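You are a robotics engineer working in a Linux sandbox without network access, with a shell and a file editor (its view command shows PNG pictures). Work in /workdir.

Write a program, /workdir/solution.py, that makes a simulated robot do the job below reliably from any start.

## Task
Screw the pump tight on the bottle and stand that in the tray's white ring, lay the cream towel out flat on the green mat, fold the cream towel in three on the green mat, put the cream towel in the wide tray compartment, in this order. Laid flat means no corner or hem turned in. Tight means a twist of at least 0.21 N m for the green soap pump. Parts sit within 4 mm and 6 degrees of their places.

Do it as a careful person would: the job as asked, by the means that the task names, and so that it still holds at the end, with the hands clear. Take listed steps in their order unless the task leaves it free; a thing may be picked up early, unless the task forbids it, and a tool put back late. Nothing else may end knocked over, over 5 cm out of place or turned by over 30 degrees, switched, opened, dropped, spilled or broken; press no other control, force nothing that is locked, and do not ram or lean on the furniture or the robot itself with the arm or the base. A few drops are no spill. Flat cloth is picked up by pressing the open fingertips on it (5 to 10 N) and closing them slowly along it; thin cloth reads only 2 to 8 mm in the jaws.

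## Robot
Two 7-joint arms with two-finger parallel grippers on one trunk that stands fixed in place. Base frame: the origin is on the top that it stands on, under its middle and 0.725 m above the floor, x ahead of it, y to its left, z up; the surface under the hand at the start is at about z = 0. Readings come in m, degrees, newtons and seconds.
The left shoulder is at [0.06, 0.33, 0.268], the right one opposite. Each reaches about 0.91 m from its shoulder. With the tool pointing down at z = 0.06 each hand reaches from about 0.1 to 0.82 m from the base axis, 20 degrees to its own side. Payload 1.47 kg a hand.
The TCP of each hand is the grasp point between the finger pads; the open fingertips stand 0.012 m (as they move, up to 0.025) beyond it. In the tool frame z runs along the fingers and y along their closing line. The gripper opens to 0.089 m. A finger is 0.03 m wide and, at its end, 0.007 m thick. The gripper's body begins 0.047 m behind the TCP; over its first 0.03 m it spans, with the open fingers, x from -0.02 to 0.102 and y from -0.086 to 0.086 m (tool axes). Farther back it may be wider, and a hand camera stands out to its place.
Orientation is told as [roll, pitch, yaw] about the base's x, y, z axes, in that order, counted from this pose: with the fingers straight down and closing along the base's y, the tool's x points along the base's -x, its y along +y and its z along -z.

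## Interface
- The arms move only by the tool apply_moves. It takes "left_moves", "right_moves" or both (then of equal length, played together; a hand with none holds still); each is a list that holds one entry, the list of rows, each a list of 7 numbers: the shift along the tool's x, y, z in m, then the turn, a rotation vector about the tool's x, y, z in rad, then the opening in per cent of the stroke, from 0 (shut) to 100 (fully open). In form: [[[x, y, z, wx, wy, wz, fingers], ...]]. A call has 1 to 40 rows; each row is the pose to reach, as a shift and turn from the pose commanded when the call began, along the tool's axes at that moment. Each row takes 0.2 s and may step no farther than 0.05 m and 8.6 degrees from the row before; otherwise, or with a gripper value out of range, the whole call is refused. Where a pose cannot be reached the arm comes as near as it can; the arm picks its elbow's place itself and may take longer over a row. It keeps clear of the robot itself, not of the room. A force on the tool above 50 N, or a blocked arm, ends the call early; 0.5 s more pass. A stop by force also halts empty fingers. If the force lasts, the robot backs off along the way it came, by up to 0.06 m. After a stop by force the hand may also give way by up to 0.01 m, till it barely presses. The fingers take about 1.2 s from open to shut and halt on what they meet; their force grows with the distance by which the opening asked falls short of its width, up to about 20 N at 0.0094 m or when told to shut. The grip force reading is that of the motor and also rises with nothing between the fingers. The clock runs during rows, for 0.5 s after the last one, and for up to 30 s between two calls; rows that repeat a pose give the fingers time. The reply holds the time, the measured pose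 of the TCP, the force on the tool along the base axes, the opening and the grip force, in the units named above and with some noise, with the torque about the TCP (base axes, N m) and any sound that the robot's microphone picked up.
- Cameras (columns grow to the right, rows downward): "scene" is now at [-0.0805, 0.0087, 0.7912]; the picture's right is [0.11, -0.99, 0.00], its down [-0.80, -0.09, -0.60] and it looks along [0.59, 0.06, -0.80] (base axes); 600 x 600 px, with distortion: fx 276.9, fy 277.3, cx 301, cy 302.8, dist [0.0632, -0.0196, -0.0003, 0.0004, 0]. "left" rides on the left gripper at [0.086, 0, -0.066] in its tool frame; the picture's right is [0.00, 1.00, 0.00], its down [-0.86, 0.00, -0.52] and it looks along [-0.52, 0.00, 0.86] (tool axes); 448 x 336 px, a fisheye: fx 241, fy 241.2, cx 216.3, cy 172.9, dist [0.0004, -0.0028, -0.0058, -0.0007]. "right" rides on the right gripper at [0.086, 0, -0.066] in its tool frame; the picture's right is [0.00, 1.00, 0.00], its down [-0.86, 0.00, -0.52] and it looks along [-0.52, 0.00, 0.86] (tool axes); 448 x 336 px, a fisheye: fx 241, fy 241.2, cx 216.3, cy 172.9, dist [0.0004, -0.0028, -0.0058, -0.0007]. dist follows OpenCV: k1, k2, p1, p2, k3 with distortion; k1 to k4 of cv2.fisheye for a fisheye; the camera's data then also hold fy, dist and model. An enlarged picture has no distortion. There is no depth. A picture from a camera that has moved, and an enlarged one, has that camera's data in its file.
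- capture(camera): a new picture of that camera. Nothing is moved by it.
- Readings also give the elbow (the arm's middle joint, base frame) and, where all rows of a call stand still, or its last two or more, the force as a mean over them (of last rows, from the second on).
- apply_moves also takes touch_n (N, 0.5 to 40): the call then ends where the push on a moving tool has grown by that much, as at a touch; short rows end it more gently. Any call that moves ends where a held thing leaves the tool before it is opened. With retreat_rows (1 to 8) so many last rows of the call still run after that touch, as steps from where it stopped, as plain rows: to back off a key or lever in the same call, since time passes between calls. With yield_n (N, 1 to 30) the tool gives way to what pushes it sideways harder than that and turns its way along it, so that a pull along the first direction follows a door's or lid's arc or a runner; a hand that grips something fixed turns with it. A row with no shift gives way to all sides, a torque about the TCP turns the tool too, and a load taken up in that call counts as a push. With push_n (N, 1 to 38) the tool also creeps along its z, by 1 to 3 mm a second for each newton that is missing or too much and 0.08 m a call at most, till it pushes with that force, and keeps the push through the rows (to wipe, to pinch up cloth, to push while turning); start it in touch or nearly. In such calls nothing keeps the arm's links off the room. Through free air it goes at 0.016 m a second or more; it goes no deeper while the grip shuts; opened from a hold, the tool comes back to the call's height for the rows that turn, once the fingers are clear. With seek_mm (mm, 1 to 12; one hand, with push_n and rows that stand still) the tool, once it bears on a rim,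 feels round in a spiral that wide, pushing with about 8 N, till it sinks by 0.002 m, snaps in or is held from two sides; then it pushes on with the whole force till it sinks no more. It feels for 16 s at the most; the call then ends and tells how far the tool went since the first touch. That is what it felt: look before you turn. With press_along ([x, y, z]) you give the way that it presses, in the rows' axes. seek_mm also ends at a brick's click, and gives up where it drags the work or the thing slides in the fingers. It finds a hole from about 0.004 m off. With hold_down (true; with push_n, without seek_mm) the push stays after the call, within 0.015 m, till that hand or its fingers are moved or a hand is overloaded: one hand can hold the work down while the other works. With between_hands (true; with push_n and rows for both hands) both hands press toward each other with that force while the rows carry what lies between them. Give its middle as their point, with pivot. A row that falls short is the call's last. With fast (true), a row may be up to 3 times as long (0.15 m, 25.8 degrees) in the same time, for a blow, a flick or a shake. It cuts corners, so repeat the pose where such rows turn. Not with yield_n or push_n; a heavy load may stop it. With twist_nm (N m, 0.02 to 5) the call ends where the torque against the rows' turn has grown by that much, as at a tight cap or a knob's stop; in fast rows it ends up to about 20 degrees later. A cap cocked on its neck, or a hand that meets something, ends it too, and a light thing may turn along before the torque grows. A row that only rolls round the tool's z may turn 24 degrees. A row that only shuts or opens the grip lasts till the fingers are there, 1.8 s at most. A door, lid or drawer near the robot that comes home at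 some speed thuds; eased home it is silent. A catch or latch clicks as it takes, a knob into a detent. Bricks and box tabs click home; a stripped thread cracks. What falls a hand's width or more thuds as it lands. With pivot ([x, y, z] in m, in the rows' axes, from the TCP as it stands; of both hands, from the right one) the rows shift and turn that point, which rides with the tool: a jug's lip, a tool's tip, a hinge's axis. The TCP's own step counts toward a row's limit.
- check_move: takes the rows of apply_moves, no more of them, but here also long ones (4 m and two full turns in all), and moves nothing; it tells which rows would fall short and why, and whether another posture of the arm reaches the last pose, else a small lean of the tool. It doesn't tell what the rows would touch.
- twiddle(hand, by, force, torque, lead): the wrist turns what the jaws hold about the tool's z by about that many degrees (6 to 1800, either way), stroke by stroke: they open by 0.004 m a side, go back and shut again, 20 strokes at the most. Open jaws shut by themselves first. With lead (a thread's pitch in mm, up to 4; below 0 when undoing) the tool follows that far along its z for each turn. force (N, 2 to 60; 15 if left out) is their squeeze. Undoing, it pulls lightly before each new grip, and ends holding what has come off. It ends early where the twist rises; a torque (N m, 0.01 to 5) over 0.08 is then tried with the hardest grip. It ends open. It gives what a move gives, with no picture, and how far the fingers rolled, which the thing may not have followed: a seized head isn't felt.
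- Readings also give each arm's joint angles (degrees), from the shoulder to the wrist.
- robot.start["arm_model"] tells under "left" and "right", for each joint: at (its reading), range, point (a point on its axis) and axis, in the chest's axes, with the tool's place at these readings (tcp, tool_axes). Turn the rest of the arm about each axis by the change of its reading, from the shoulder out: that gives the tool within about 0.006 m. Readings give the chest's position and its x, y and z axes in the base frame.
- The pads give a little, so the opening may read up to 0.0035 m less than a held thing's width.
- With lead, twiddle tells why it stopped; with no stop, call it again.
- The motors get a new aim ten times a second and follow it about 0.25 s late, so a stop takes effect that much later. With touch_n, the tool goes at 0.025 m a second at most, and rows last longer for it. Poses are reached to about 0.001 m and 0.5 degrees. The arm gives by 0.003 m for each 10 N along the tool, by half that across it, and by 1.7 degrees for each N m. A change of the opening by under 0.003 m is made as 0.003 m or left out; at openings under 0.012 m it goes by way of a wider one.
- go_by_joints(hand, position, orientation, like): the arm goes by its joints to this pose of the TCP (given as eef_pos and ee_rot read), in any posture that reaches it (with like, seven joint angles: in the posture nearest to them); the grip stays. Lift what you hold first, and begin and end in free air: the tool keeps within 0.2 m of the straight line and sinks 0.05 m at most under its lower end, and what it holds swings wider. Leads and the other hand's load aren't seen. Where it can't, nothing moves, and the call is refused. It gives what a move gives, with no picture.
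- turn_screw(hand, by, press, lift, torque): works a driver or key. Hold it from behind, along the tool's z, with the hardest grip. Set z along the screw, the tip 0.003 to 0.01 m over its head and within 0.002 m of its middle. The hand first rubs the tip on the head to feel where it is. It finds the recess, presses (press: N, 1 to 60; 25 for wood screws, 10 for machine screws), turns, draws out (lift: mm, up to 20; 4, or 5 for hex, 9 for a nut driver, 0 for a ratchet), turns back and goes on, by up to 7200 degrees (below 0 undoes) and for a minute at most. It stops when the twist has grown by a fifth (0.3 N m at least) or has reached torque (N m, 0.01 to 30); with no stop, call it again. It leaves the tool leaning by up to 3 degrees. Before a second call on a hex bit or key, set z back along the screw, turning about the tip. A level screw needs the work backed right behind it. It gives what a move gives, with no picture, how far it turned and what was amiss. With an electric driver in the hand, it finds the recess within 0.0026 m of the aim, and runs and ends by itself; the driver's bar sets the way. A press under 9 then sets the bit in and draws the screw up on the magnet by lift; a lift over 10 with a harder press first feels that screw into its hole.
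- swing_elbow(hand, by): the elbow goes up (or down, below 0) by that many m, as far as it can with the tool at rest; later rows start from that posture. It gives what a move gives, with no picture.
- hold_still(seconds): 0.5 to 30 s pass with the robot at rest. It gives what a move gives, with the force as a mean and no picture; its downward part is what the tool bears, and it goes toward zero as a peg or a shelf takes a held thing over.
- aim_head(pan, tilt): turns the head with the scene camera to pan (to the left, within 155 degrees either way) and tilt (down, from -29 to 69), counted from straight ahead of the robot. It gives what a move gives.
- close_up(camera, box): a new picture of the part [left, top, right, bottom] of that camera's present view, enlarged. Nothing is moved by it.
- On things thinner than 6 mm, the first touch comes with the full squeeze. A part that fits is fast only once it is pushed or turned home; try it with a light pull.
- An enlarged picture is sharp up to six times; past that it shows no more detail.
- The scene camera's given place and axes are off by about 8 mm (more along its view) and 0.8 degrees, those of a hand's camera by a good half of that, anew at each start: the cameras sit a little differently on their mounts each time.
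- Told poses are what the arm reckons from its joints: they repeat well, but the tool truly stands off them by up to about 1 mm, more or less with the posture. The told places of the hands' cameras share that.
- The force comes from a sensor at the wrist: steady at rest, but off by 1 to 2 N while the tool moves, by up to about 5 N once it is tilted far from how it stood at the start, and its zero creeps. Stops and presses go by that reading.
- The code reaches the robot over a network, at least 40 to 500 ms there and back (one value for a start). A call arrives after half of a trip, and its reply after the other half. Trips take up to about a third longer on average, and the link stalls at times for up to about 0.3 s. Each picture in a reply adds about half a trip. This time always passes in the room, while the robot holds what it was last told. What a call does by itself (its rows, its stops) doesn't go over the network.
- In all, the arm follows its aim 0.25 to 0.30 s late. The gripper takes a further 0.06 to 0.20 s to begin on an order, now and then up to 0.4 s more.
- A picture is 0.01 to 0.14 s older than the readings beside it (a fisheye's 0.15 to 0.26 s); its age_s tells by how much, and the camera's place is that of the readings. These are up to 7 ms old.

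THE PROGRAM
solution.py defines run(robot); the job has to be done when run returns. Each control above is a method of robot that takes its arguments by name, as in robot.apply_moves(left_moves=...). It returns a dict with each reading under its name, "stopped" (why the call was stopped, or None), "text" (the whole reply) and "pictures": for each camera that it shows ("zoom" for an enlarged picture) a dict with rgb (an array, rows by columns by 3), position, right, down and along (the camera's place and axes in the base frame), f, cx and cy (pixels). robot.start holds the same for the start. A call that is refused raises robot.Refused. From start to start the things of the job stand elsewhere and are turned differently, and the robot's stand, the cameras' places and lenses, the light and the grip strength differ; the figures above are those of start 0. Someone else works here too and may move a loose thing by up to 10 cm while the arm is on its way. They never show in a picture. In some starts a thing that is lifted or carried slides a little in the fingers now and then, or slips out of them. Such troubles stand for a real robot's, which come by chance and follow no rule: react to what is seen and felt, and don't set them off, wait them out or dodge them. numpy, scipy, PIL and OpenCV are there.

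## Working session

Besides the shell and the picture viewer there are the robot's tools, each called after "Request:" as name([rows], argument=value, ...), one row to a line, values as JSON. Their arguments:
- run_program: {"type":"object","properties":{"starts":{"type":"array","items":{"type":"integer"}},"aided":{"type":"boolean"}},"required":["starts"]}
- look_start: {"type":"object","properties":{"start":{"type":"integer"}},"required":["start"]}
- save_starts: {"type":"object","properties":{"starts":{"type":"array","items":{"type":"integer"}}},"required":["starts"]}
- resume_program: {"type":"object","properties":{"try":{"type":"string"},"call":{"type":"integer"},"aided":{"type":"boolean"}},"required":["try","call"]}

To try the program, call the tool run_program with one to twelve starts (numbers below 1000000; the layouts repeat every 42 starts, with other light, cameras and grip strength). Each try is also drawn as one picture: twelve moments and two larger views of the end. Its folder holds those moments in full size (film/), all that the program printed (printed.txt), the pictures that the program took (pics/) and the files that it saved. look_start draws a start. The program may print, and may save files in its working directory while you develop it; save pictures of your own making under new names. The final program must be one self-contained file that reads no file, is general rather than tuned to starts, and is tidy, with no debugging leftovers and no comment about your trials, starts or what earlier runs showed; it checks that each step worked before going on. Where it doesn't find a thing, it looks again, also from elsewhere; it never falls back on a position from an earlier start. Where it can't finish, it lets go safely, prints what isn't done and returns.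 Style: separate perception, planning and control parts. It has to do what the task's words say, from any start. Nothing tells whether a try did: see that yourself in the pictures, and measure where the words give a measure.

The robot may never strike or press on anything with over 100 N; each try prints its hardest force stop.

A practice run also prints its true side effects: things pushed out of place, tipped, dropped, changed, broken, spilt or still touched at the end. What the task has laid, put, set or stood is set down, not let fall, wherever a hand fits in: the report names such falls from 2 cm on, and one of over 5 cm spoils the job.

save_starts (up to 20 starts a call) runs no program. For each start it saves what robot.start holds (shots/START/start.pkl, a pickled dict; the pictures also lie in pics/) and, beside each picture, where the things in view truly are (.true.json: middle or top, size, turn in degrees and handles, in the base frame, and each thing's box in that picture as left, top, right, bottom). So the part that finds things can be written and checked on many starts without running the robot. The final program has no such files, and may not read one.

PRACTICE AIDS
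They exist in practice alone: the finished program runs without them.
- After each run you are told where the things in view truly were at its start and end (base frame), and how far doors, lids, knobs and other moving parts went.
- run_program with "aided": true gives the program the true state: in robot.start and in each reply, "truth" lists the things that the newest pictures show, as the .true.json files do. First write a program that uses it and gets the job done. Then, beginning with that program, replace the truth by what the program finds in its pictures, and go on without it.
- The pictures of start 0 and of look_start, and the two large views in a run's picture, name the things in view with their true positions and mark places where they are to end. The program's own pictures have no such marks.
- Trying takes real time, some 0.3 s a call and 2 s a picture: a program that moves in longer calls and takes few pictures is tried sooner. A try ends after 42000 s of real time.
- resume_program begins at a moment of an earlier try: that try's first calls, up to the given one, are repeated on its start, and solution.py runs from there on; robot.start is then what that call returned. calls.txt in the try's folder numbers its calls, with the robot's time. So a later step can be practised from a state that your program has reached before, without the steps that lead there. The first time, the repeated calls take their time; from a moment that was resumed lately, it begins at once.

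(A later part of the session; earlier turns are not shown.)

```bash
cd /workdir; sed -n 1,25p src/21_scene.py; sed -n 1,30p src/22_pump_see.py; sed -n 1,40p src/36_pump_plan.py; cat src/50_pump.py
```

```text
# ---------------------------------------------------------------- perception: the mat, the tray and the cameras

MAT_SIZE = np.array([0.5, 0.4])
TRAY_SIZE = np.array([0.26, 0.32])
TRAY_HEIGHT = 0.02
TRAY_FLOOR = 0.005
MOUNT_ERROR = {"scene": (0.008, 0.014), "left": (0.0045, 0.008), "right": (0.0045, 0.008)}
ARM_ERROR = (0.0005, 0.001)


def find_rectangle(pictures, size, height, inside, outside):
    """The rectangle that best parts one surface from those around it, and the share of it that was seen."""
    cell, votes = 0.005, 0.0
    for picture in pictures:
        view = TopView(picture, [0.35, 0.0], 0.8, cell, height)
        votes = votes + np.float32(view.kind == inside) - np.float32(np.isin(view.kind, outside))
    votes = np.clip(votes, -1, 1).astype(np.float32)
    offsets = np.stack(np.indices((141, 141)), -1) * cell - 0.35
    found = []
    for yaw in range(0, 180, 3):
        depth = Box([0, 0], yaw, size).distance(offsets)
        shape = np.float32(depth < 0) - np.float32((depth >= 0) & (depth < 0.03))
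        score = cv2.filter2D(votes, -1, shape, borderType=cv2.BORDER_CONSTANT)
        found.append((score.max(), yaw, np.unravel_index(score.argmax(), score.shape)))
    _, yaw, peak = max(found)
# ---------------------------------------------------------------- perception: the pump, the bottle and the ring

def hoop(radius, height, out=0.0):
    angles = np.linspace(0, 2 * np.pi, 24, endpoint=False)
    return np.column_stack([out + radius * np.cos(angles), radius * np.sin(angles), np.full(24, height)])


# The pump's parts as convex shapes, green or not, from the collar's middle: x along the nozzle, z up the stem.
PUMP_PARTS = [(np.vstack([hoop(*h) for h in part]), green) for part, green in (
    ([(0.0147, -0.0086), (0.0147, 0.0061), (0.0122, 0.0086)], 1),
    ([(0.0147, 0.0061)], 1),
    ([(0.0089, 0.0086), (0.0089, 0.0117)], 0),
    ([(0.0066, 0.0244), (0.0066, 0.0335)], 1),
    ([(0.0086, 0.0325), (0.0086, 0.0386), (0.0061, 0.0411), (0.003, 0.0345, 0.0295), (0.003, 0.0386, 0.0295)], 1))]
PUMP_GREEN_MIDDLE = np.array([0.003, 0.0, 0.013])
COLLAR_RADIUS = 0.0145
BOTTLE_RADIUS = 0.025
NECK_HEIGHT = 0.091
# White circles: radius, how far beside it the white has ended, and height over the floor that they stand on.
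NECK_CIRCLES = [(0.011, 0.0022, NECK_HEIGHT), (0.013, 0.003, 0.0745)]
BOTTLE_CIRCLES = NECK_CIRCLES + [(0.0205, 0.005, 0.004)]
RING_CIRCLE = (0.029, 0.0045, 0.007)
RING_IN_TRAY = np.array([-0.0925, -0.0695])
COMPARTMENT_IN_TRAY = np.array([0.035, 0.0])
COMPARTMENT_SIZE = np.array([0.178, 0.306])


class Pump:
    """The middle of the pump's collar, and its axes: nozzle, side, stem."""

# ---------------------------------------------------------------- planning: the pump and the bottle

COLLAR_ON_RIM = 0.0985          # heights of the collar's middle over the floor that the bottle stands on
COLLAR_ON_THREAD = 0.092
COLLAR_SEATED = 0.088
COLLAR_IN_SIGHT = 0.2
SIDE_GRIP_LEAN = 20.0
GRIP_ABOVE_COLLAR = 0.016
BODY_BELOW_COLLAR = 0.056
THREAD_PITCH = 0.004


class Held:
    """The pump as it sits in a hand."""

    def __init__(self, pose, pump):
        self.collar, self.axes = pose[1].T @ (pump.collar - pose[0]), pose[1].T @ pump.axes

    def pump(self, pose):
        return Pump(pose[0] + pose[1] @ self.collar, pose[1] @ self.axes)

    def pointing(self, stem, collar, axes):
        """The tool pose close to `axes` that gives the pump's stem a direction and puts its collar at a point."""
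        axes = Rotation.align_vectors([stem], [axes @ self.axes[:, 2]])[0].as_matrix() @ axes
        return collar - axes @ self.collar, axes

    def upright(self, collar, axes):
        return self.pointing(UP, collar, axes)

    def sighting(self, target, height, axes, through):
        """The upright pose, with the collar at a height, that shows a target in line with a point of the tool frame."""
        position, axes = self.upright(UP * height, axes)
        eye, sight = position + axes @ CAMERA_IN_TOOL, axes @ (through - CAMERA_IN_TOOL)
        return position + target - eye - sight * (target[2] - eye[2]) / sight[2], axes


def bottle_balls(foot, with_pump=False):
    sizes = [(0.02, 0.028), (0.05, 0.028), (0.08, 0.02)] + [(0.11, 0.03)] * with_pump
    return np.array([[*(foot + UP * height), radius] for height, radius in sizes])

# ---------------------------------------------------------------- the job: the pump and the bottle

SEATED_TWIST = 0.19
TIGHT_TWIST = 0.30
LEAST_TWIST = 0.24
# How far the pump may be off a guess: in the fingers, lying on a floor and standing upright.
IN_HAND_SPREAD = (0.0006, 0.004, 0.004, 5, 0.5, 8)
LYING_SPREAD = (0.005, 0.0005, 0.005, 1, 8, 12)
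UPRIGHT_SPREAD = (0.005, 0.005, 0.005, 1, 1, 20)


class Dispenser:
    """Puts the pump into the bottle, screws it tight and stands the bottle in the ring."""

    def __init__(self, rig, eyes):
        self.rig, self.eyes, self.planner, self.room = rig, eyes, rig.planner, rig.planner.room
        self.joined = self.tight = self.confirmed = False
        self.foot = self.ring = None
        self.last_seen = self.room.tray.centre
        self.held = None

    def run(self):
        for _ in range(8):
            try:
                return self.attempt()
            except Mishap as mishap:
                print("trying the pump again:", mishap)
                self.put_back()
        raise Failure("the pump could not be screwed on and stood in the ring")

    def put_back(self):
        """Frees the hands: the pump alone is laid in the tray, the bottle is stood where it stood."""
        rig = self.rig
        for hand in sorted(HANDS, key=rig.gap, reverse=True):
            if rig.holds(hand) and rig.holds(OTHER[hand]):
                self.withdraw(hand)
            elif not rig.holds(hand):
                rig.set_down(hand)
        for hand in filter(rig.holds, HANDS):
            rig.rest(OTHER[hand])
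            position, axes = rig.pose(hand)
            if self.joined:
                self.room.things.clear()
                by_body = rig.gap(hand) > 0.04
                offset = -UP * BODY_BELOW_COLLAR if by_body else position - self.held.pump((position, axes)).collar
                scripts = [[(self.foot + UP * height + turn(UP, yaw) @ offset, turn(UP, yaw) @ axes)
                            for height in (0.2, 0.15 if by_body else COLLAR_ON_THREAD + 0.015)] for yaw in range(0, 360, 20)]
            else:
                scripts = lay_down_scripts(self.held, self.eyes.free_spots(0.075))
            plan = rig.begin(hand, self.planner.one(hand, scripts, rig.joints()))
            rig.move(hand, plan.poses[1], step=0.02)
            self.last_seen = plan.poses[1][0]
            rig.set_down(hand)
        self.room.things.clear()

    def withdraw(self, hand):
        """Opens the fingers and draws them back from the bottle."""
        self.rig.set_fingers([hand], 70, 100)
        position, axes = self.rig.pose(hand)
        self.rig.move(hand, (position - axes[:, 2] * 0.1, axes), step=0.03)

    def attempt(self):
        self.find_ring()
        pump = self.eyes.search("pump", self.spots(self.last_seen), lambda h, spot: self.eyes.pump_near(h, spot, self.joined))
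        self.joined |= pump.upright
        if not self.joined:
            self.find_bottle()
        hand = self.pick(pump)
        if not self.joined:
            self.insert(hand)
        self.take_from_above(hand, self.hand_over(hand))
        if self.tight:
            self.rig.set_fingers([hand], 45, 0)
        else:
            self.tighten(hand)
            self.tight = True
        self.stand_in_ring(hand)

    def spots(self, first):
        tray = self.room.tray
        return [at_height(first, 0.0), *tray.world([0, 0, 0.12, -0.12], [0.15, -0.15, 0, 0]), self.room.mat.centre]

    def find_ring(self):
        spots = self.spots(self.room.tray.centre)
        self.ring = self.eyes.search("ring", spots, lambda hand, spot: self.eyes.ring_near(hand, spot, 0.16))
        self.room.tray = oriented_tray(self.room.tray, self.ring)

    def find_bottle(self):
        self.foot = self.eyes.search("bottle", self.spots(self.room.tray.centre), self.eyes.bottle_near)
        self.room.things["bottle"] = bottle_balls(self.foot)
        for hand in filter(self.rig.holds, HANDS):
            self.rig.rest(OTHER[hand])

    def pick_plans(self, hand, pump, ways):
        """Plans for taking the pump, and their worth with the insertion that is to follow."""
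        now = {hand: self.rig.joints()[hand], OTHER[hand]: REST_POSTURE}
        plans = self.planner.one(hand, [pick_script(pump, *way[:2]) for way in ways], now, [way[2] for way in ways])
        if not plans:
            return -np.inf, plans
        held = Held(plans[0].poses[2], pump)
        scripts = insertion_scripts(held, self.room.floor(pump.collar) if self.joined else self.foot)[0]
        onward = [self.planner.one(hand, scripts[::2], now, ignore=["bottle"]),
                  self.planner.one(hand, [[(self.ring + UP * 0.15, tool(yaw, lean))] for yaw in range(0, 360, 60)
                                          for lean in (0, 22)], now, ignore=["bottle"])]
        return plans[0].merit + sum(found[0].merit if found else -10 for found in onward), plans

    def pick(self, pump):
        """Takes the pump by its collar, from the side; gives the hand that holds it."""
        rig, eyes, ways = self.rig, self.eyes, pick_ways(pump)
        self.last_seen = pump.collar
        options = {hand: self.pick_plans(hand, pump, ways) for hand in HANDS}
        hand = max(HANDS, key=lambda h: options[h][0])
        rig.rest(OTHER[hand])
        rig.set_fingers([hand], 70)
        plan = rig.begin(hand, options[hand][1])
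        views = []
        for pose in plan.poses[:2]:
            rig.carry(hand, pose, step=0.025, rest=1)
            views.append(eyes.pump_view(hand, pump))
            seen = fit_pump(views, pump, UPRIGHT_SPREAD if pump.upright else LYING_SPREAD)
            if seen.match < 0.65:
                raise Mishap("the pump is no longer where it was seen")
            pump = seen
        script = pick_script(pump, *ways[plan.index][:2])
        rig.carry(hand, script[1], grip=60)
        rig.move(hand, script[2], step=0.008, touch_n=6)
        rig.set_fingers([hand], 0)
        self.held = Held(rig.pose(hand), pump)
        self.held.collar[1] = 0.0
        if not 0.024 < rig.gap(hand) < 0.034:
            rig.set_fingers([hand], 70)
            raise Mishap("the fingers missed the collar")
        rig.carry(hand, script[3], step=0.025)
        if self.joined:
            rig.begin(hand, self.planner.one(hand, [[self.held.upright(at_height(pump.collar, 0.22), tool(yaw, -70))]
                                                    for yaw in range(0, 360, 20)], rig.joints()))
        return hand

    def check_hold(self, hand):
        """Looks how the pump sits in the fingers; False if it has slid since it was last seen."""
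        pose = self.rig.pose(hand)
        seen = known = self.held.pump(pose)
        view, closing = self.eyes.pump_view(hand, known), pose[1][:, 1]
        frame = np.column_stack([closing, np.cross(known.stem, closing), known.stem])
        for _ in range(2):
            seen = fit_pump([view], seen, IN_HAND_SPREAD, frame)
        if seen.match < 0.55 or not 0.024 < self.rig.gap(hand) < 0.031:
            raise Mishap("the pump has slipped")
        slide = frame.T @ (seen.collar - known.collar)
        tilt = np.degrees(np.arctan2(seen.stem @ frame[:, 1], seen.stem @ known.stem))
        firm = abs(tilt) < 2.5 and abs(slide[1]) < 0.002 and abs(slide[2]) < 0.005
        share, roll = 0.5 if firm else 1.0, turn(known.stem, bearing(known.axes.T @ seen.nozzle))
        self.held = Held(pose, Pump(known.collar + frame[:, 1:] @ slide[1:] * share, turn(closing, -tilt * share) @ roll @ known.axes))
        return firm

    def press(self, hand, axes, point, clearance=0.003, force=6.0):
        """Lifts the collar clear, brings it over a point and lowers it until it bears; gives where it is then."""
        rig = self.rig
        position, now = rig.pose(hand)
        rise = max(point[2] + clearance - self.held.pump((position, now)).collar[2], 0.003)
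        above = self.held.upright(point, axes)
        rig.move(hand, (position + UP * rise, now), (at_height(above[0], position[2] + rise), above[1]),
                 self.held.upright(point - UP * 0.016, axes), step=0.004, touch_n=force)
        if rig.lost_hold():
            raise Mishap("the pump has slipped")
        return self.held.pump(rig.pose(hand)).collar

    def aim_at_neck(self, hand):
        """Holds the pump over the neck, and makes sure that both are as they were seen; gives the plan."""
        rig = self.rig
        for _ in range(3):
            scripts, costs = insertion_scripts(self.held, self.foot)
            plan = rig.begin(hand, self.planner.one(hand, scripts, rig.joints(), costs, ignore=["bottle"]))
            rig.carry(hand, plan.poses[1], step=0.02, rest=2)
            if not self.check_hold(hand):
                scripts = [[rig.pose(hand)] + script[1:] for script in insertion_scripts(self.held, self.foot)[0]]
                if not self.planner.one(hand, [scripts[plan.index]], rig.joints(), from_here=True, ignore=["bottle"]):
                    continue
                rig.carry(hand, scripts[plan.index][1], step=0.02, rest=2)
                self.check_hold(hand)
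            foot, before = self.eyes.neck_near(hand, self.foot, BOTTLE_CIRCLES, 0.2), self.foot
            if self.confirmed or (foot is not None and np.linalg.norm(foot - before) < 0.005):
                self.confirmed = False
                return plan
            rig.carry(hand, plan.poses[0])
            self.find_bottle()
            self.confirmed = np.linalg.norm(self.foot - before) < 0.005
        raise Mishap("the bottle's neck is not to be seen under the pump")

    def seat(self, hand, axes):
        """With the tube in the neck, presses the collar down round about until it sinks onto the thread."""
        rim, misses = self.foot + UP * COLLAR_ON_RIM, []
        half_way = (COLLAR_ON_THREAD - COLLAR_ON_RIM) / 2
        for probe in range(1, 19):
            offset = self.press(hand, axes, rim + next_probe(misses, 0.0016)) - rim
            if offset[2] < half_way + 0.001 or probe % 6 == 0:
                self.rig.settle(hand)
                if not self.check_hold(hand):
                    misses = []
                    offset = self.press(hand, axes, self.held.pump(self.rig.pose(hand)).collar) - rim
                height = self.held.pump(self.rig.pose(hand)).collar[2] - rim[2]
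                if height < half_way:
                    return height > -0.013
            misses.append((offset, 0.001 if offset[2] < 0.005 else 0.003))
        return False

    def insert(self, hand):
        """Lowers the pump into the neck, presses its collar on the thread and starts it."""
        rig = self.rig
        for again in (True, True, False):
            plan = self.aim_at_neck(hand)
            axes = plan.poses[2][1]
            rig.carry(hand, self.held.upright(self.foot + UP * COLLAR_IN_SIGHT, axes), step=0.01)
            if (rig.move(hand, self.held.upright(self.foot + UP * (COLLAR_ON_RIM + 0.015), axes), step=0.005, touch_n=3.5)
                    and self.seat(hand, axes)):
                self.joined = True
                del self.room.things["bottle"]
                pump = self.held.pump(rig.pose(hand))
                rig.carry(hand, self.held.upright(pump.collar - UP * 0.0005, plan.poses[4][1]), step_angle=4)
                return
            position, now = rig.pose(hand)
            rig.carry(hand, (at_height(position, plan.poses[0][0][2]), now), step=0.015)
            if again:
                self.find_bottle()
        raise Mishap("the pump does not go into the bottle")

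    def hand_over(self, hand):
        """Lifts the bottle by the collar and gives its body to the other hand; gives the pump's place."""
        rig, holder = self.rig, OTHER[hand]
        plans = plan_handover(self.planner, hand, self.held, rig.pose(hand), rig.joints())
        if plans is None:
            raise Mishap("the hands can't meet at the bottle")
        mine, theirs = plans[0].poses, plans[1].poses
        self.last_seen = mine[2][0]
        rig.carry(hand, *mine[1:3], step=0.02, step_angle=6)
        rig.set_fingers([holder], 100)
        rig.begin(holder, [plans[1]])
        self.check_hold(hand)
        rig.carry(hand, self.held.upright(theirs[1][0] + theirs[1][1][:, 2] * 0.004 + UP * BODY_BELOW_COLLAR, mine[2][1]))
        rig.carry(holder, theirs[1], step=0.02)
        rig.set_fingers([holder], 70, 62, 0)
        if rig.gap(holder) < 0.04:
            self.joined = False
            self.room.things["bottle"] = bottle_balls(self.foot)
            rig.move(holder, theirs[0], grip=100)
            raise Mishap("the bottle did not come along")
        pump, (middle, axes) = self.held.pump(rig.pose(hand)), rig.pose(holder)
        pump = Pump(pump.collar + axes[:, 1] * ((middle - pump.collar) @ axes[:, 1]), turn(UP, bearing(pump.nozzle)))
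        rig.set_fingers([hand], 50, 100)
        rig.move(hand, mine[3], step=0.025)
        self.room.things["bottle"] = bottle_balls(pump.collar - UP * COLLAR_ON_THREAD, True)
        return pump

    @staticmethod
    def upright_pump(views, collar):
        guesses = [Pump(collar, turn(UP, yaw)) for yaw in range(0, 360, 15)]
        return fit_pump(views, max(guesses, key=lambda pump: sum(view.match(pump)[0] for view in views)), UPRIGHT_SPREAD)

    def take_from_above(self, hand, pump):
        """Brings the open fingers down round the collar."""
        rig = self.rig
        plan = rig.begin(hand, self.planner.one(hand, screw_scripts(pump), rig.joints(), ignore=["bottle"]))
        del self.room.things["bottle"]
        (grip, axes), views = plan.poses[1], []
        for height in (0.1, 0.035):
            rig.carry(hand, (grip + UP * height, axes), step=0.025, rest=1)
            views.append(self.eyes.pump_view(hand, pump))
        seen = self.upright_pump(views, pump.collar)
        if seen.match < 0.55:
            raise Mishap("the bottle has slipped")
        pump = Pump(seen.collar, turn(UP, bearing(seen.nozzle)))
        rig.carry(hand, screw_scripts(pump)[plan.index][1], step=0.015)
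        self.held = Held(rig.pose(hand), pump)

    def roll(self, hand, angle, step, pitch=THREAD_PITCH, **options):
        """Rolls the tool clockwise along the thread; gives the angle that it went."""
        rig, before = self.rig, self.rig.pose(hand)[1]
        count = int(np.ceil(abs(angle) / step))
        angles = angle * np.arange(1, count + 1) / count
        rig.send({hand: [[0, 0, float(pitch * a / 360), 0, 0, float(np.radians(a)), rig.grip[hand]] for a in angles]}, **options)
        went = bearing((before.T @ rig.pose(hand)[1])[:, 0])
        return angle / 2 + wrap(went - angle / 2)

    def twist(self, hand):
        """The twist between the hands, as both wrists feel it."""
        self.rig.wait(0.6)
        if self.rig.gap(hand) < 0.025 or self.rig.gap(OTHER[hand]) < 0.04:
            raise Mishap("the bottle has slipped")
        return (self.rig.torque(hand)[2] - self.rig.torque(OTHER[hand])[2]) / 2

    def tighten(self, hand):
        """Screws the collar down by half turns, and in small steps from where it seats; ends holding it."""
        rig, seated = self.rig, []
        for _ in range(7):
            rig.wait(0.8)
            slack = (rig.torque(hand)[2] - rig.torque(OTHER[hand])[2]) / 2
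            rig.set_fingers([hand], 45, 0)
            went = 0.0
            while went < 175:
                if not seated:
                    went += max(self.roll(hand, 180 - went, 8, twist_nm=0.15), 0.5)
                    if not rig.stopped():
                        break
                went += self.roll(hand, 4, 2)
                twist = self.twist(hand) - slack
                if seated or twist > SEATED_TWIST:
                    seated.append(twist)
                if sum(t > TIGHT_TWIST for t in seated) > 1 or (len(seated) > 7 and max(seated) > LEAST_TWIST):
                    return
                if len(seated) > 10:
                    raise Mishap("the fingers slip on the collar")
            rig.set_fingers([hand], 100)
            self.roll(hand, -180, 22, pitch=0.0)
        raise Mishap("the collar does not seat")

    def stand_in_ring(self, hand):
        """Takes the bottle from the holding hand and lowers it into the ring."""
        rig, holder = self.rig, OTHER[hand]
        self.held.collar[:2] = 0.0
        pose = rig.pose(hand)
        pump = self.held.pump(pose)
        grip = ring_grip(self.planner, hand, pose, pump, self.ring, rig.joints())
        if not np.allclose(grip[1], pose[1]):
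            rig.set_fingers([hand], 55)
            rig.carry(hand, grip, step_angle=5)
            rig.set_fingers([hand], 0)
            self.held = Held(rig.pose(hand), pump)
            self.held.collar[1] = 0.0
        self.withdraw(holder)
        self.room.things["bottle"] = bottle_balls(pump.collar - UP * COLLAR_SEATED, True)
        rig.rest(holder)
        del self.room.things["bottle"]
        for _ in range(3):
            scripts = ring_scripts(self.held, self.ring)
            plans = self.planner.one(hand, [[rig.pose(hand)] + s for s in scripts], rig.joints(), from_here=True,
                                     costs=[abs(wrap(bearing(s[0][1][:, 0]) - bearing(rig.pose(hand)[1][:, 0]))) / 200 for s in scripts])
            plan = plans[0] if plans else rig.begin(hand, self.planner.one(hand, scripts, rig.joints()))
            look, above = scripts[plan.index][:2]
            self.last_seen = self.ring
            rig.carry(hand, look, step=0.025, rest=2)
            ring = self.eyes.ring_near(hand, self.ring, 0.02)
            if ring is None:
                self.find_ring()
                continue
            self.ring = ring
            rig.carry(hand, self.held.upright(ring + UP * 0.12, above[1]), step=0.02)
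            if self.feel_into_ring(hand, above[1]):
                return self.leave_in_ring(hand)
            rig.carry(hand, above, step=0.02)
        raise Mishap("the bottle does not go into the ring")

    def feel_into_ring(self, hand, axes):
        """Feels for the height of the ring's rim, then presses round about until the bottle sinks in."""
        expected, misses = self.ring + UP * (COLLAR_SEATED + 0.01), []
        rim = at_height(expected, self.press(hand, axes, expected + self.room.tray.across * 0.012, 0.008, 3.0)[2])
        for _ in range(12 if abs(rim[2] - expected[2]) < 0.008 else 0):
            offset = self.press(hand, axes, rim + next_probe(misses, 0.004)) - rim
            if offset[2] < -0.006:
                return True
            misses.append((offset, 0.0025))
        return False

    def leave_in_ring(self, hand):
        """Lets go, and looks whether the bottle stands upright in the ring."""
        rig, views = self.rig, []
        pump = Pump(self.ring + UP * COLLAR_SEATED, np.eye(3))
        rig.set_fingers([hand], 45, 100)
        for rise in (0.035, 0.04):
            rig.carry(hand, (rig.pose(hand)[0] + UP * rise, rig.pose(hand)[1]), step=0.025, rest=1)
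            views.append(self.eyes.pump_view(hand, pump))
        seen = self.upright_pump(views, pump.collar)
        if seen.match < 0.6 or np.linalg.norm((seen.collar - pump.collar)[:2]) > 0.007:
            raise Mishap("the bottle does not stand in the ring")
        self.room.things["bottle"] = bottle_balls(self.ring, True)
```

```bash
cd /workdir && wc -l src/*.py && cat src/00_head.py src/10_geom.py src/20_pic.py
```

```text
    32 src/00_head.py
   107 src/10_geom.py
   107 src/20_pic.py
   109 src/21_scene.py
   147 src/22_pump_see.py
   227 src/24_towel_see.py
   121 src/30_arm.py
   172 src/35_plan.py
   147 src/36_pump_plan.py
   339 src/37_cloth_plan.py
   184 src/40_rig.py
   176 src/45_eyes.py
   376 src/50_pump.py
   174 src/60_towel.py
    96 src/62_laundry.py
  2514 total
"""Screws the pump on the bottle, stands it in the ring, then flattens, folds and stows the towel.

Parts, in this order: geometry, perception, planning, control, and the job itself.
Lengths are in metres; angles are in degrees, except for joint vectors (radians).
"""
import itertools
import re

import cv2
import numpy as np
from scipy import ndimage, optimize
from scipy.spatial.transform import Rotation

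HANDS = ("left", "right")
OTHER = {"left": "right", "right": "left"}
SIDE = {"left": 1.0, "right": -1.0}
UP = np.array([0.0, 0.0, 1.0])
TOOL_DOWN = np.diag([-1.0, 1.0, -1.0])
STROKE = 0.089
TOWEL_SIZE = np.array([0.418, 0.257])
CAMERA_IN_TOOL = np.array([0.086, 0.0, -0.066])
SIGHT_PITCH = 17.0          # from the tool's z to the middle of the view that the fingers leave free


class Failure(Exception):
    """A step could not be done."""


class Mishap(Failure):
    """An attempt went wrong in a way that a fresh look and another attempt may mend."""


# ---------------------------------------------------------------- geometry

def unit(v):
    v = np.asarray(v, float)
    return v / np.linalg.norm(v, axis=-1, keepdims=True)


def at_height(point, z):
    return np.array([point[0], point[1], z], float)


def heading(yaw):
    return np.array([np.cos(np.radians(yaw)), np.sin(np.radians(yaw)), 0.0])


def bearing(v):
    return float(np.degrees(np.arctan2(v[1], v[0])))


def wrap(angle, period=360.0):
    return (angle + period / 2) % period - period / 2


def turn(axis, angle):
    return Rotation.from_rotvec(unit(axis) * angle, degrees=True).as_matrix()


def tool(yaw, lean=0.0, towards=None):
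    """Tool axes with the fingers down and the camera facing `yaw`; `lean` tips the fingers that way, or `towards`."""
    return turn(heading((yaw if towards is None else towards) + 90), -lean) @ turn(UP, yaw) @ TOOL_DOWN


def axes_from_reading(angles):
    return Rotation.from_euler("xyz", angles, degrees=True).as_matrix() @ TOOL_DOWN


def reading_from_axes(axes):
    spin = axes @ TOOL_DOWN.T
    yaw = bearing(spin[:, 0])
    rest = turn(UP, -yaw) @ spin
    return np.array([bearing([rest[1, 1], -rest[1, 2]]), bearing([rest[0, 0], -rest[2, 0]]), yaw])


def viewpoint(target, yaw, distance, depression=90.0):
    """Tool pose from which the hand's camera looks at a target."""
    axes = tool(yaw, 90.0 - depression - SIGHT_PITCH)
    sight = tool(yaw, 90.0 - depression)[:, 2]
    return np.asarray(target) - sight * distance - axes @ CAMERA_IN_TOOL, axes


class Box:
    """A level rectangle; its first side runs along `yaw`."""

    def __init__(self, centre, yaw, size):
        self.centre, self.yaw, self.size = at_height(centre, 0.0), float(yaw), np.asarray(size, float)
        self.along, self.across = heading(yaw), heading(yaw + 90)

    def local(self, points):
        offset = np.asarray(points)[..., :2] - self.centre[:2]
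        return np.stack([offset @ self.along[:2], offset @ self.across[:2]], -1)

    def world(self, u, v, z=0.0):
        u, v = np.asarray(u, float)[..., None], np.asarray(v, float)[..., None]
        return self.centre + u * self.along + v * self.across + z * UP

    def corners(self, z=0.0):
        return self.world(np.array([1, -1, -1, 1]) * self.size[0] / 2, np.array([1, 1, -1, -1]) * self.size[1] / 2, z)

    def grid(self, *counts):
        """Points that are spread evenly over the rectangle, its outline included."""
        u, v = np.meshgrid(*(np.linspace(-0.5, 0.5, count) * size for count, size in zip(counts, self.size)))
        return self.world(u.ravel(), v.ravel())

    def facing(self, yaw):
        """The same rectangle with its first side as near to a bearing as may be."""
        quarters = int(round((yaw - self.yaw) / 90))
        return Box(self.centre, self.yaw + 90 * quarters, self.size[::-1] if quarters % 2 else self.size)

    def distance(self, points):
        """Level distance to the outline, negative inside."""
        excess = np.abs(self.local(points)) - self.size / 2
        return np.linalg.norm(np.maximum(excess, 0), axis=-1) + np.minimum(excess.max(-1), 0)


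def count_near(points, point, radius):
    return sum(np.linalg.norm((other - point)[:2]) < radius for other in points)


def steps_between(a, b, step, step_angle):
    angle = np.degrees(Rotation.from_matrix(a[1].T @ b[1]).magnitude())
    return max(1, int(np.ceil(max(np.linalg.norm(b[0] - a[0]) / step, angle / step_angle) - 1e-6)))


def interpolate(a, b, count):
    """`count` poses from just after pose a up to pose b."""
    spin = Rotation.from_matrix(a[1].T @ b[1]).as_rotvec()
    return [(a[0] + (b[0] - a[0]) * t, a[1] @ Rotation.from_rotvec(spin * t).as_matrix())
            for t in np.arange(1, count + 1) / count]


def smoothed(start, track, width=5):
    """The running mean of a track of poses: it sets off and stops gently, so that what hangs from the hand hardly swings."""
    poses = [start] * (width - 1) + track + track[-1:] * (width - 1)
    positions, spins = np.array([pose[0] for pose in poses]), Rotation.from_matrix([pose[1] for pose in poses])
    return [(positions[i:i + width].mean(0), spins[i:i + width].mean().as_matrix()) for i in range(len(poses) - width + 1)]


# ---------------------------------------------------------------- perception: pictures

# Hues of the surfaces under neutral light, as log(red / green) and log(blue / green).
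MAT, TABLE, TRAY, TOWEL, WHITE, PUMP, OTHER_HUE = range(7)
HUES = np.array([(-0.42, -0.22), (-0.20, 0.16), (0.155, -0.345), (0.03, -0.125), (0.0, 0.01), (-1.0, -0.9)])


def hue_of(rgb):
    level = np.log(np.asarray(rgb, np.float32) + 3.0)
    return np.stack([level[..., 0] - level[..., 1], level[..., 2] - level[..., 1]], -1)


def colour_cast(pictures):
    """The shift of hue that the light and a camera add, judged from the mat, the table and the tray."""
    pixels = np.concatenate([cv2.blur(p.rgb, (5, 5))[::3, ::3].reshape(-1, 3) for p in pictures])
    hues = hue_of(pixels[pixels.max(-1) > 35])
    counts = np.histogram2d(*hues.T, bins=200, range=[[-1.005, 0.995]] * 2)[0]
    density = np.sqrt(ndimage.gaussian_filter(counts, 2.5))
    shifts = np.stack(np.indices((57, 57)), -1).reshape(-1, 2) * 0.01 - 0.28
    mat, table, tray = (ndimage.map_coordinates(density, ((shifts + HUES[k] + 1) * 100).T, order=1) for k in (MAT, TABLE, TRAY))
    return shifts[np.argmax(np.sqrt(mat * table) + 0.3 * tray)]


class Picture:
    """A picture with its camera."""

    def __init__(self, data, cast=(0.0, 0.0)):
        self.data, self.cast = data, np.asarray(cast, np.float32)
        self.rgb, self.f = data["rgb"], data["f"]
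        self.position = np.asarray(data["position"], float)
        self.axes = np.array([data["right"], data["down"], data["along"]], float).T
        self.focal = np.array([data["f"], data.get("fy", data["f"])])
        self.middle = np.array([data["cx"], data["cy"]])
        self.dist, self.fisheye = data.get("dist"), data.get("model") == "fisheye"

    def placed(self, position, axes):
        place = {"position": position, "right": axes[:, 0], "down": axes[:, 1], "along": axes[:, 2]}
        return Picture({**self.data, **place}, self.cast)

    def carried(self, change, shift):
        """The same camera after a rigid motion."""
        return self.placed(change @ self.position + shift, change @ self.axes)

    def project(self, points):
        x, y, z = np.moveaxis((np.asarray(points, float) - self.position) @ self.axes, -1, 0)
        k = self.dist
        if self.fisheye:
            radius = np.hypot(x, y) + 1e-12
            angle = np.arctan2(radius, z)
            square = np.minimum(angle, 1.3) ** 2
            scale = angle * (1 + square * (k[0] + square * (k[1] + square * (k[2] + square * k[3])))) / radius
            u, v = x * scale, y * scale
        else:
            u, v = x / np.maximum(z, 1e-3), y / np.maximum(z, 1e-3)
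            if k is not None:
                square = np.minimum(u * u + v * v, 2.5)
                scale = 1 + square * (k[0] + square * (k[1] + square * k[4]))
                u, v = (u * scale + 2 * k[2] * u * v + k[3] * (square + 2 * u * u),
                        v * scale + 2 * k[3] * u * v + k[2] * (square + 2 * v * v))
        return np.stack([u, v], -1) * self.focal + self.middle

    def sample(self, points, image=None):
        """Values seen at a grid of points; zero where they are out of view."""
        uv = np.clip(self.project(points), -1e4, 1e4).astype(np.float32)
        image = self.rgb.astype(np.float32) if image is None else image
        return cv2.remap(image, uv[..., 0], uv[..., 1], cv2.INTER_LINEAR)

    def hues(self, colours):
        return hue_of(colours) - self.cast

    def surfaces(self, colours):
        """Which surface each colour belongs to."""
        hues = self.hues(colours)
        distance = np.linalg.norm(hues[..., None, :] - HUES, axis=-1)
        kind = np.where((distance.min(-1) < 0.16) & (colours.max(-1) > 24), distance.argmin(-1), OTHER_HUE)
        return np.where((hues[..., 0] < -0.62) & (hues[..., 1] < -0.55) & (colours[..., 1] > 18), PUMP, kind)


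class TopView:
    """A picture laid on a level plane: rows run along x, columns along y."""

    def __init__(self, picture, centre, radius, cell, height=0.0):
        self.picture, self.cell = picture, cell
        ticks = np.arange(-round(radius / cell), round(radius / cell) + 1) * cell
        self.origin = np.array([centre[0] + ticks[0], centre[1] + ticks[0], height])
        self.points = self.place(np.stack(np.indices((len(ticks), len(ticks))), -1))
        self.colours = picture.sample(self.points, cv2.GaussianBlur(picture.rgb.astype(np.float32), (0, 0), 0.8))
        self.kind = picture.surfaces(self.colours)

    def place(self, cells):
        cells = np.asarray(cells, float)
        return self.origin + np.concatenate([cells * self.cell, 0 * cells[..., :1]], -1)

    def at(self, field, points):
        cells = (np.asarray(points)[..., :2] - self.origin[:2]) / self.cell
        return ndimage.map_coordinates(field, np.moveaxis(cells, -1, 0), order=1)


def behind_balls(eye, points, balls):
    """Which points have one of the balls (x, y, z, radius) between them and the eye."""
    sight, hidden = unit(points - eye).astype(np.float32), np.zeros(points.shape[:-1], bool)
    for ball in balls:
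        offset = ball[:3] - eye
        hidden |= sight @ offset.astype(np.float32) > np.sqrt(max(offset @ offset - ball[3] ** 2, 0.0))
    return hidden
```

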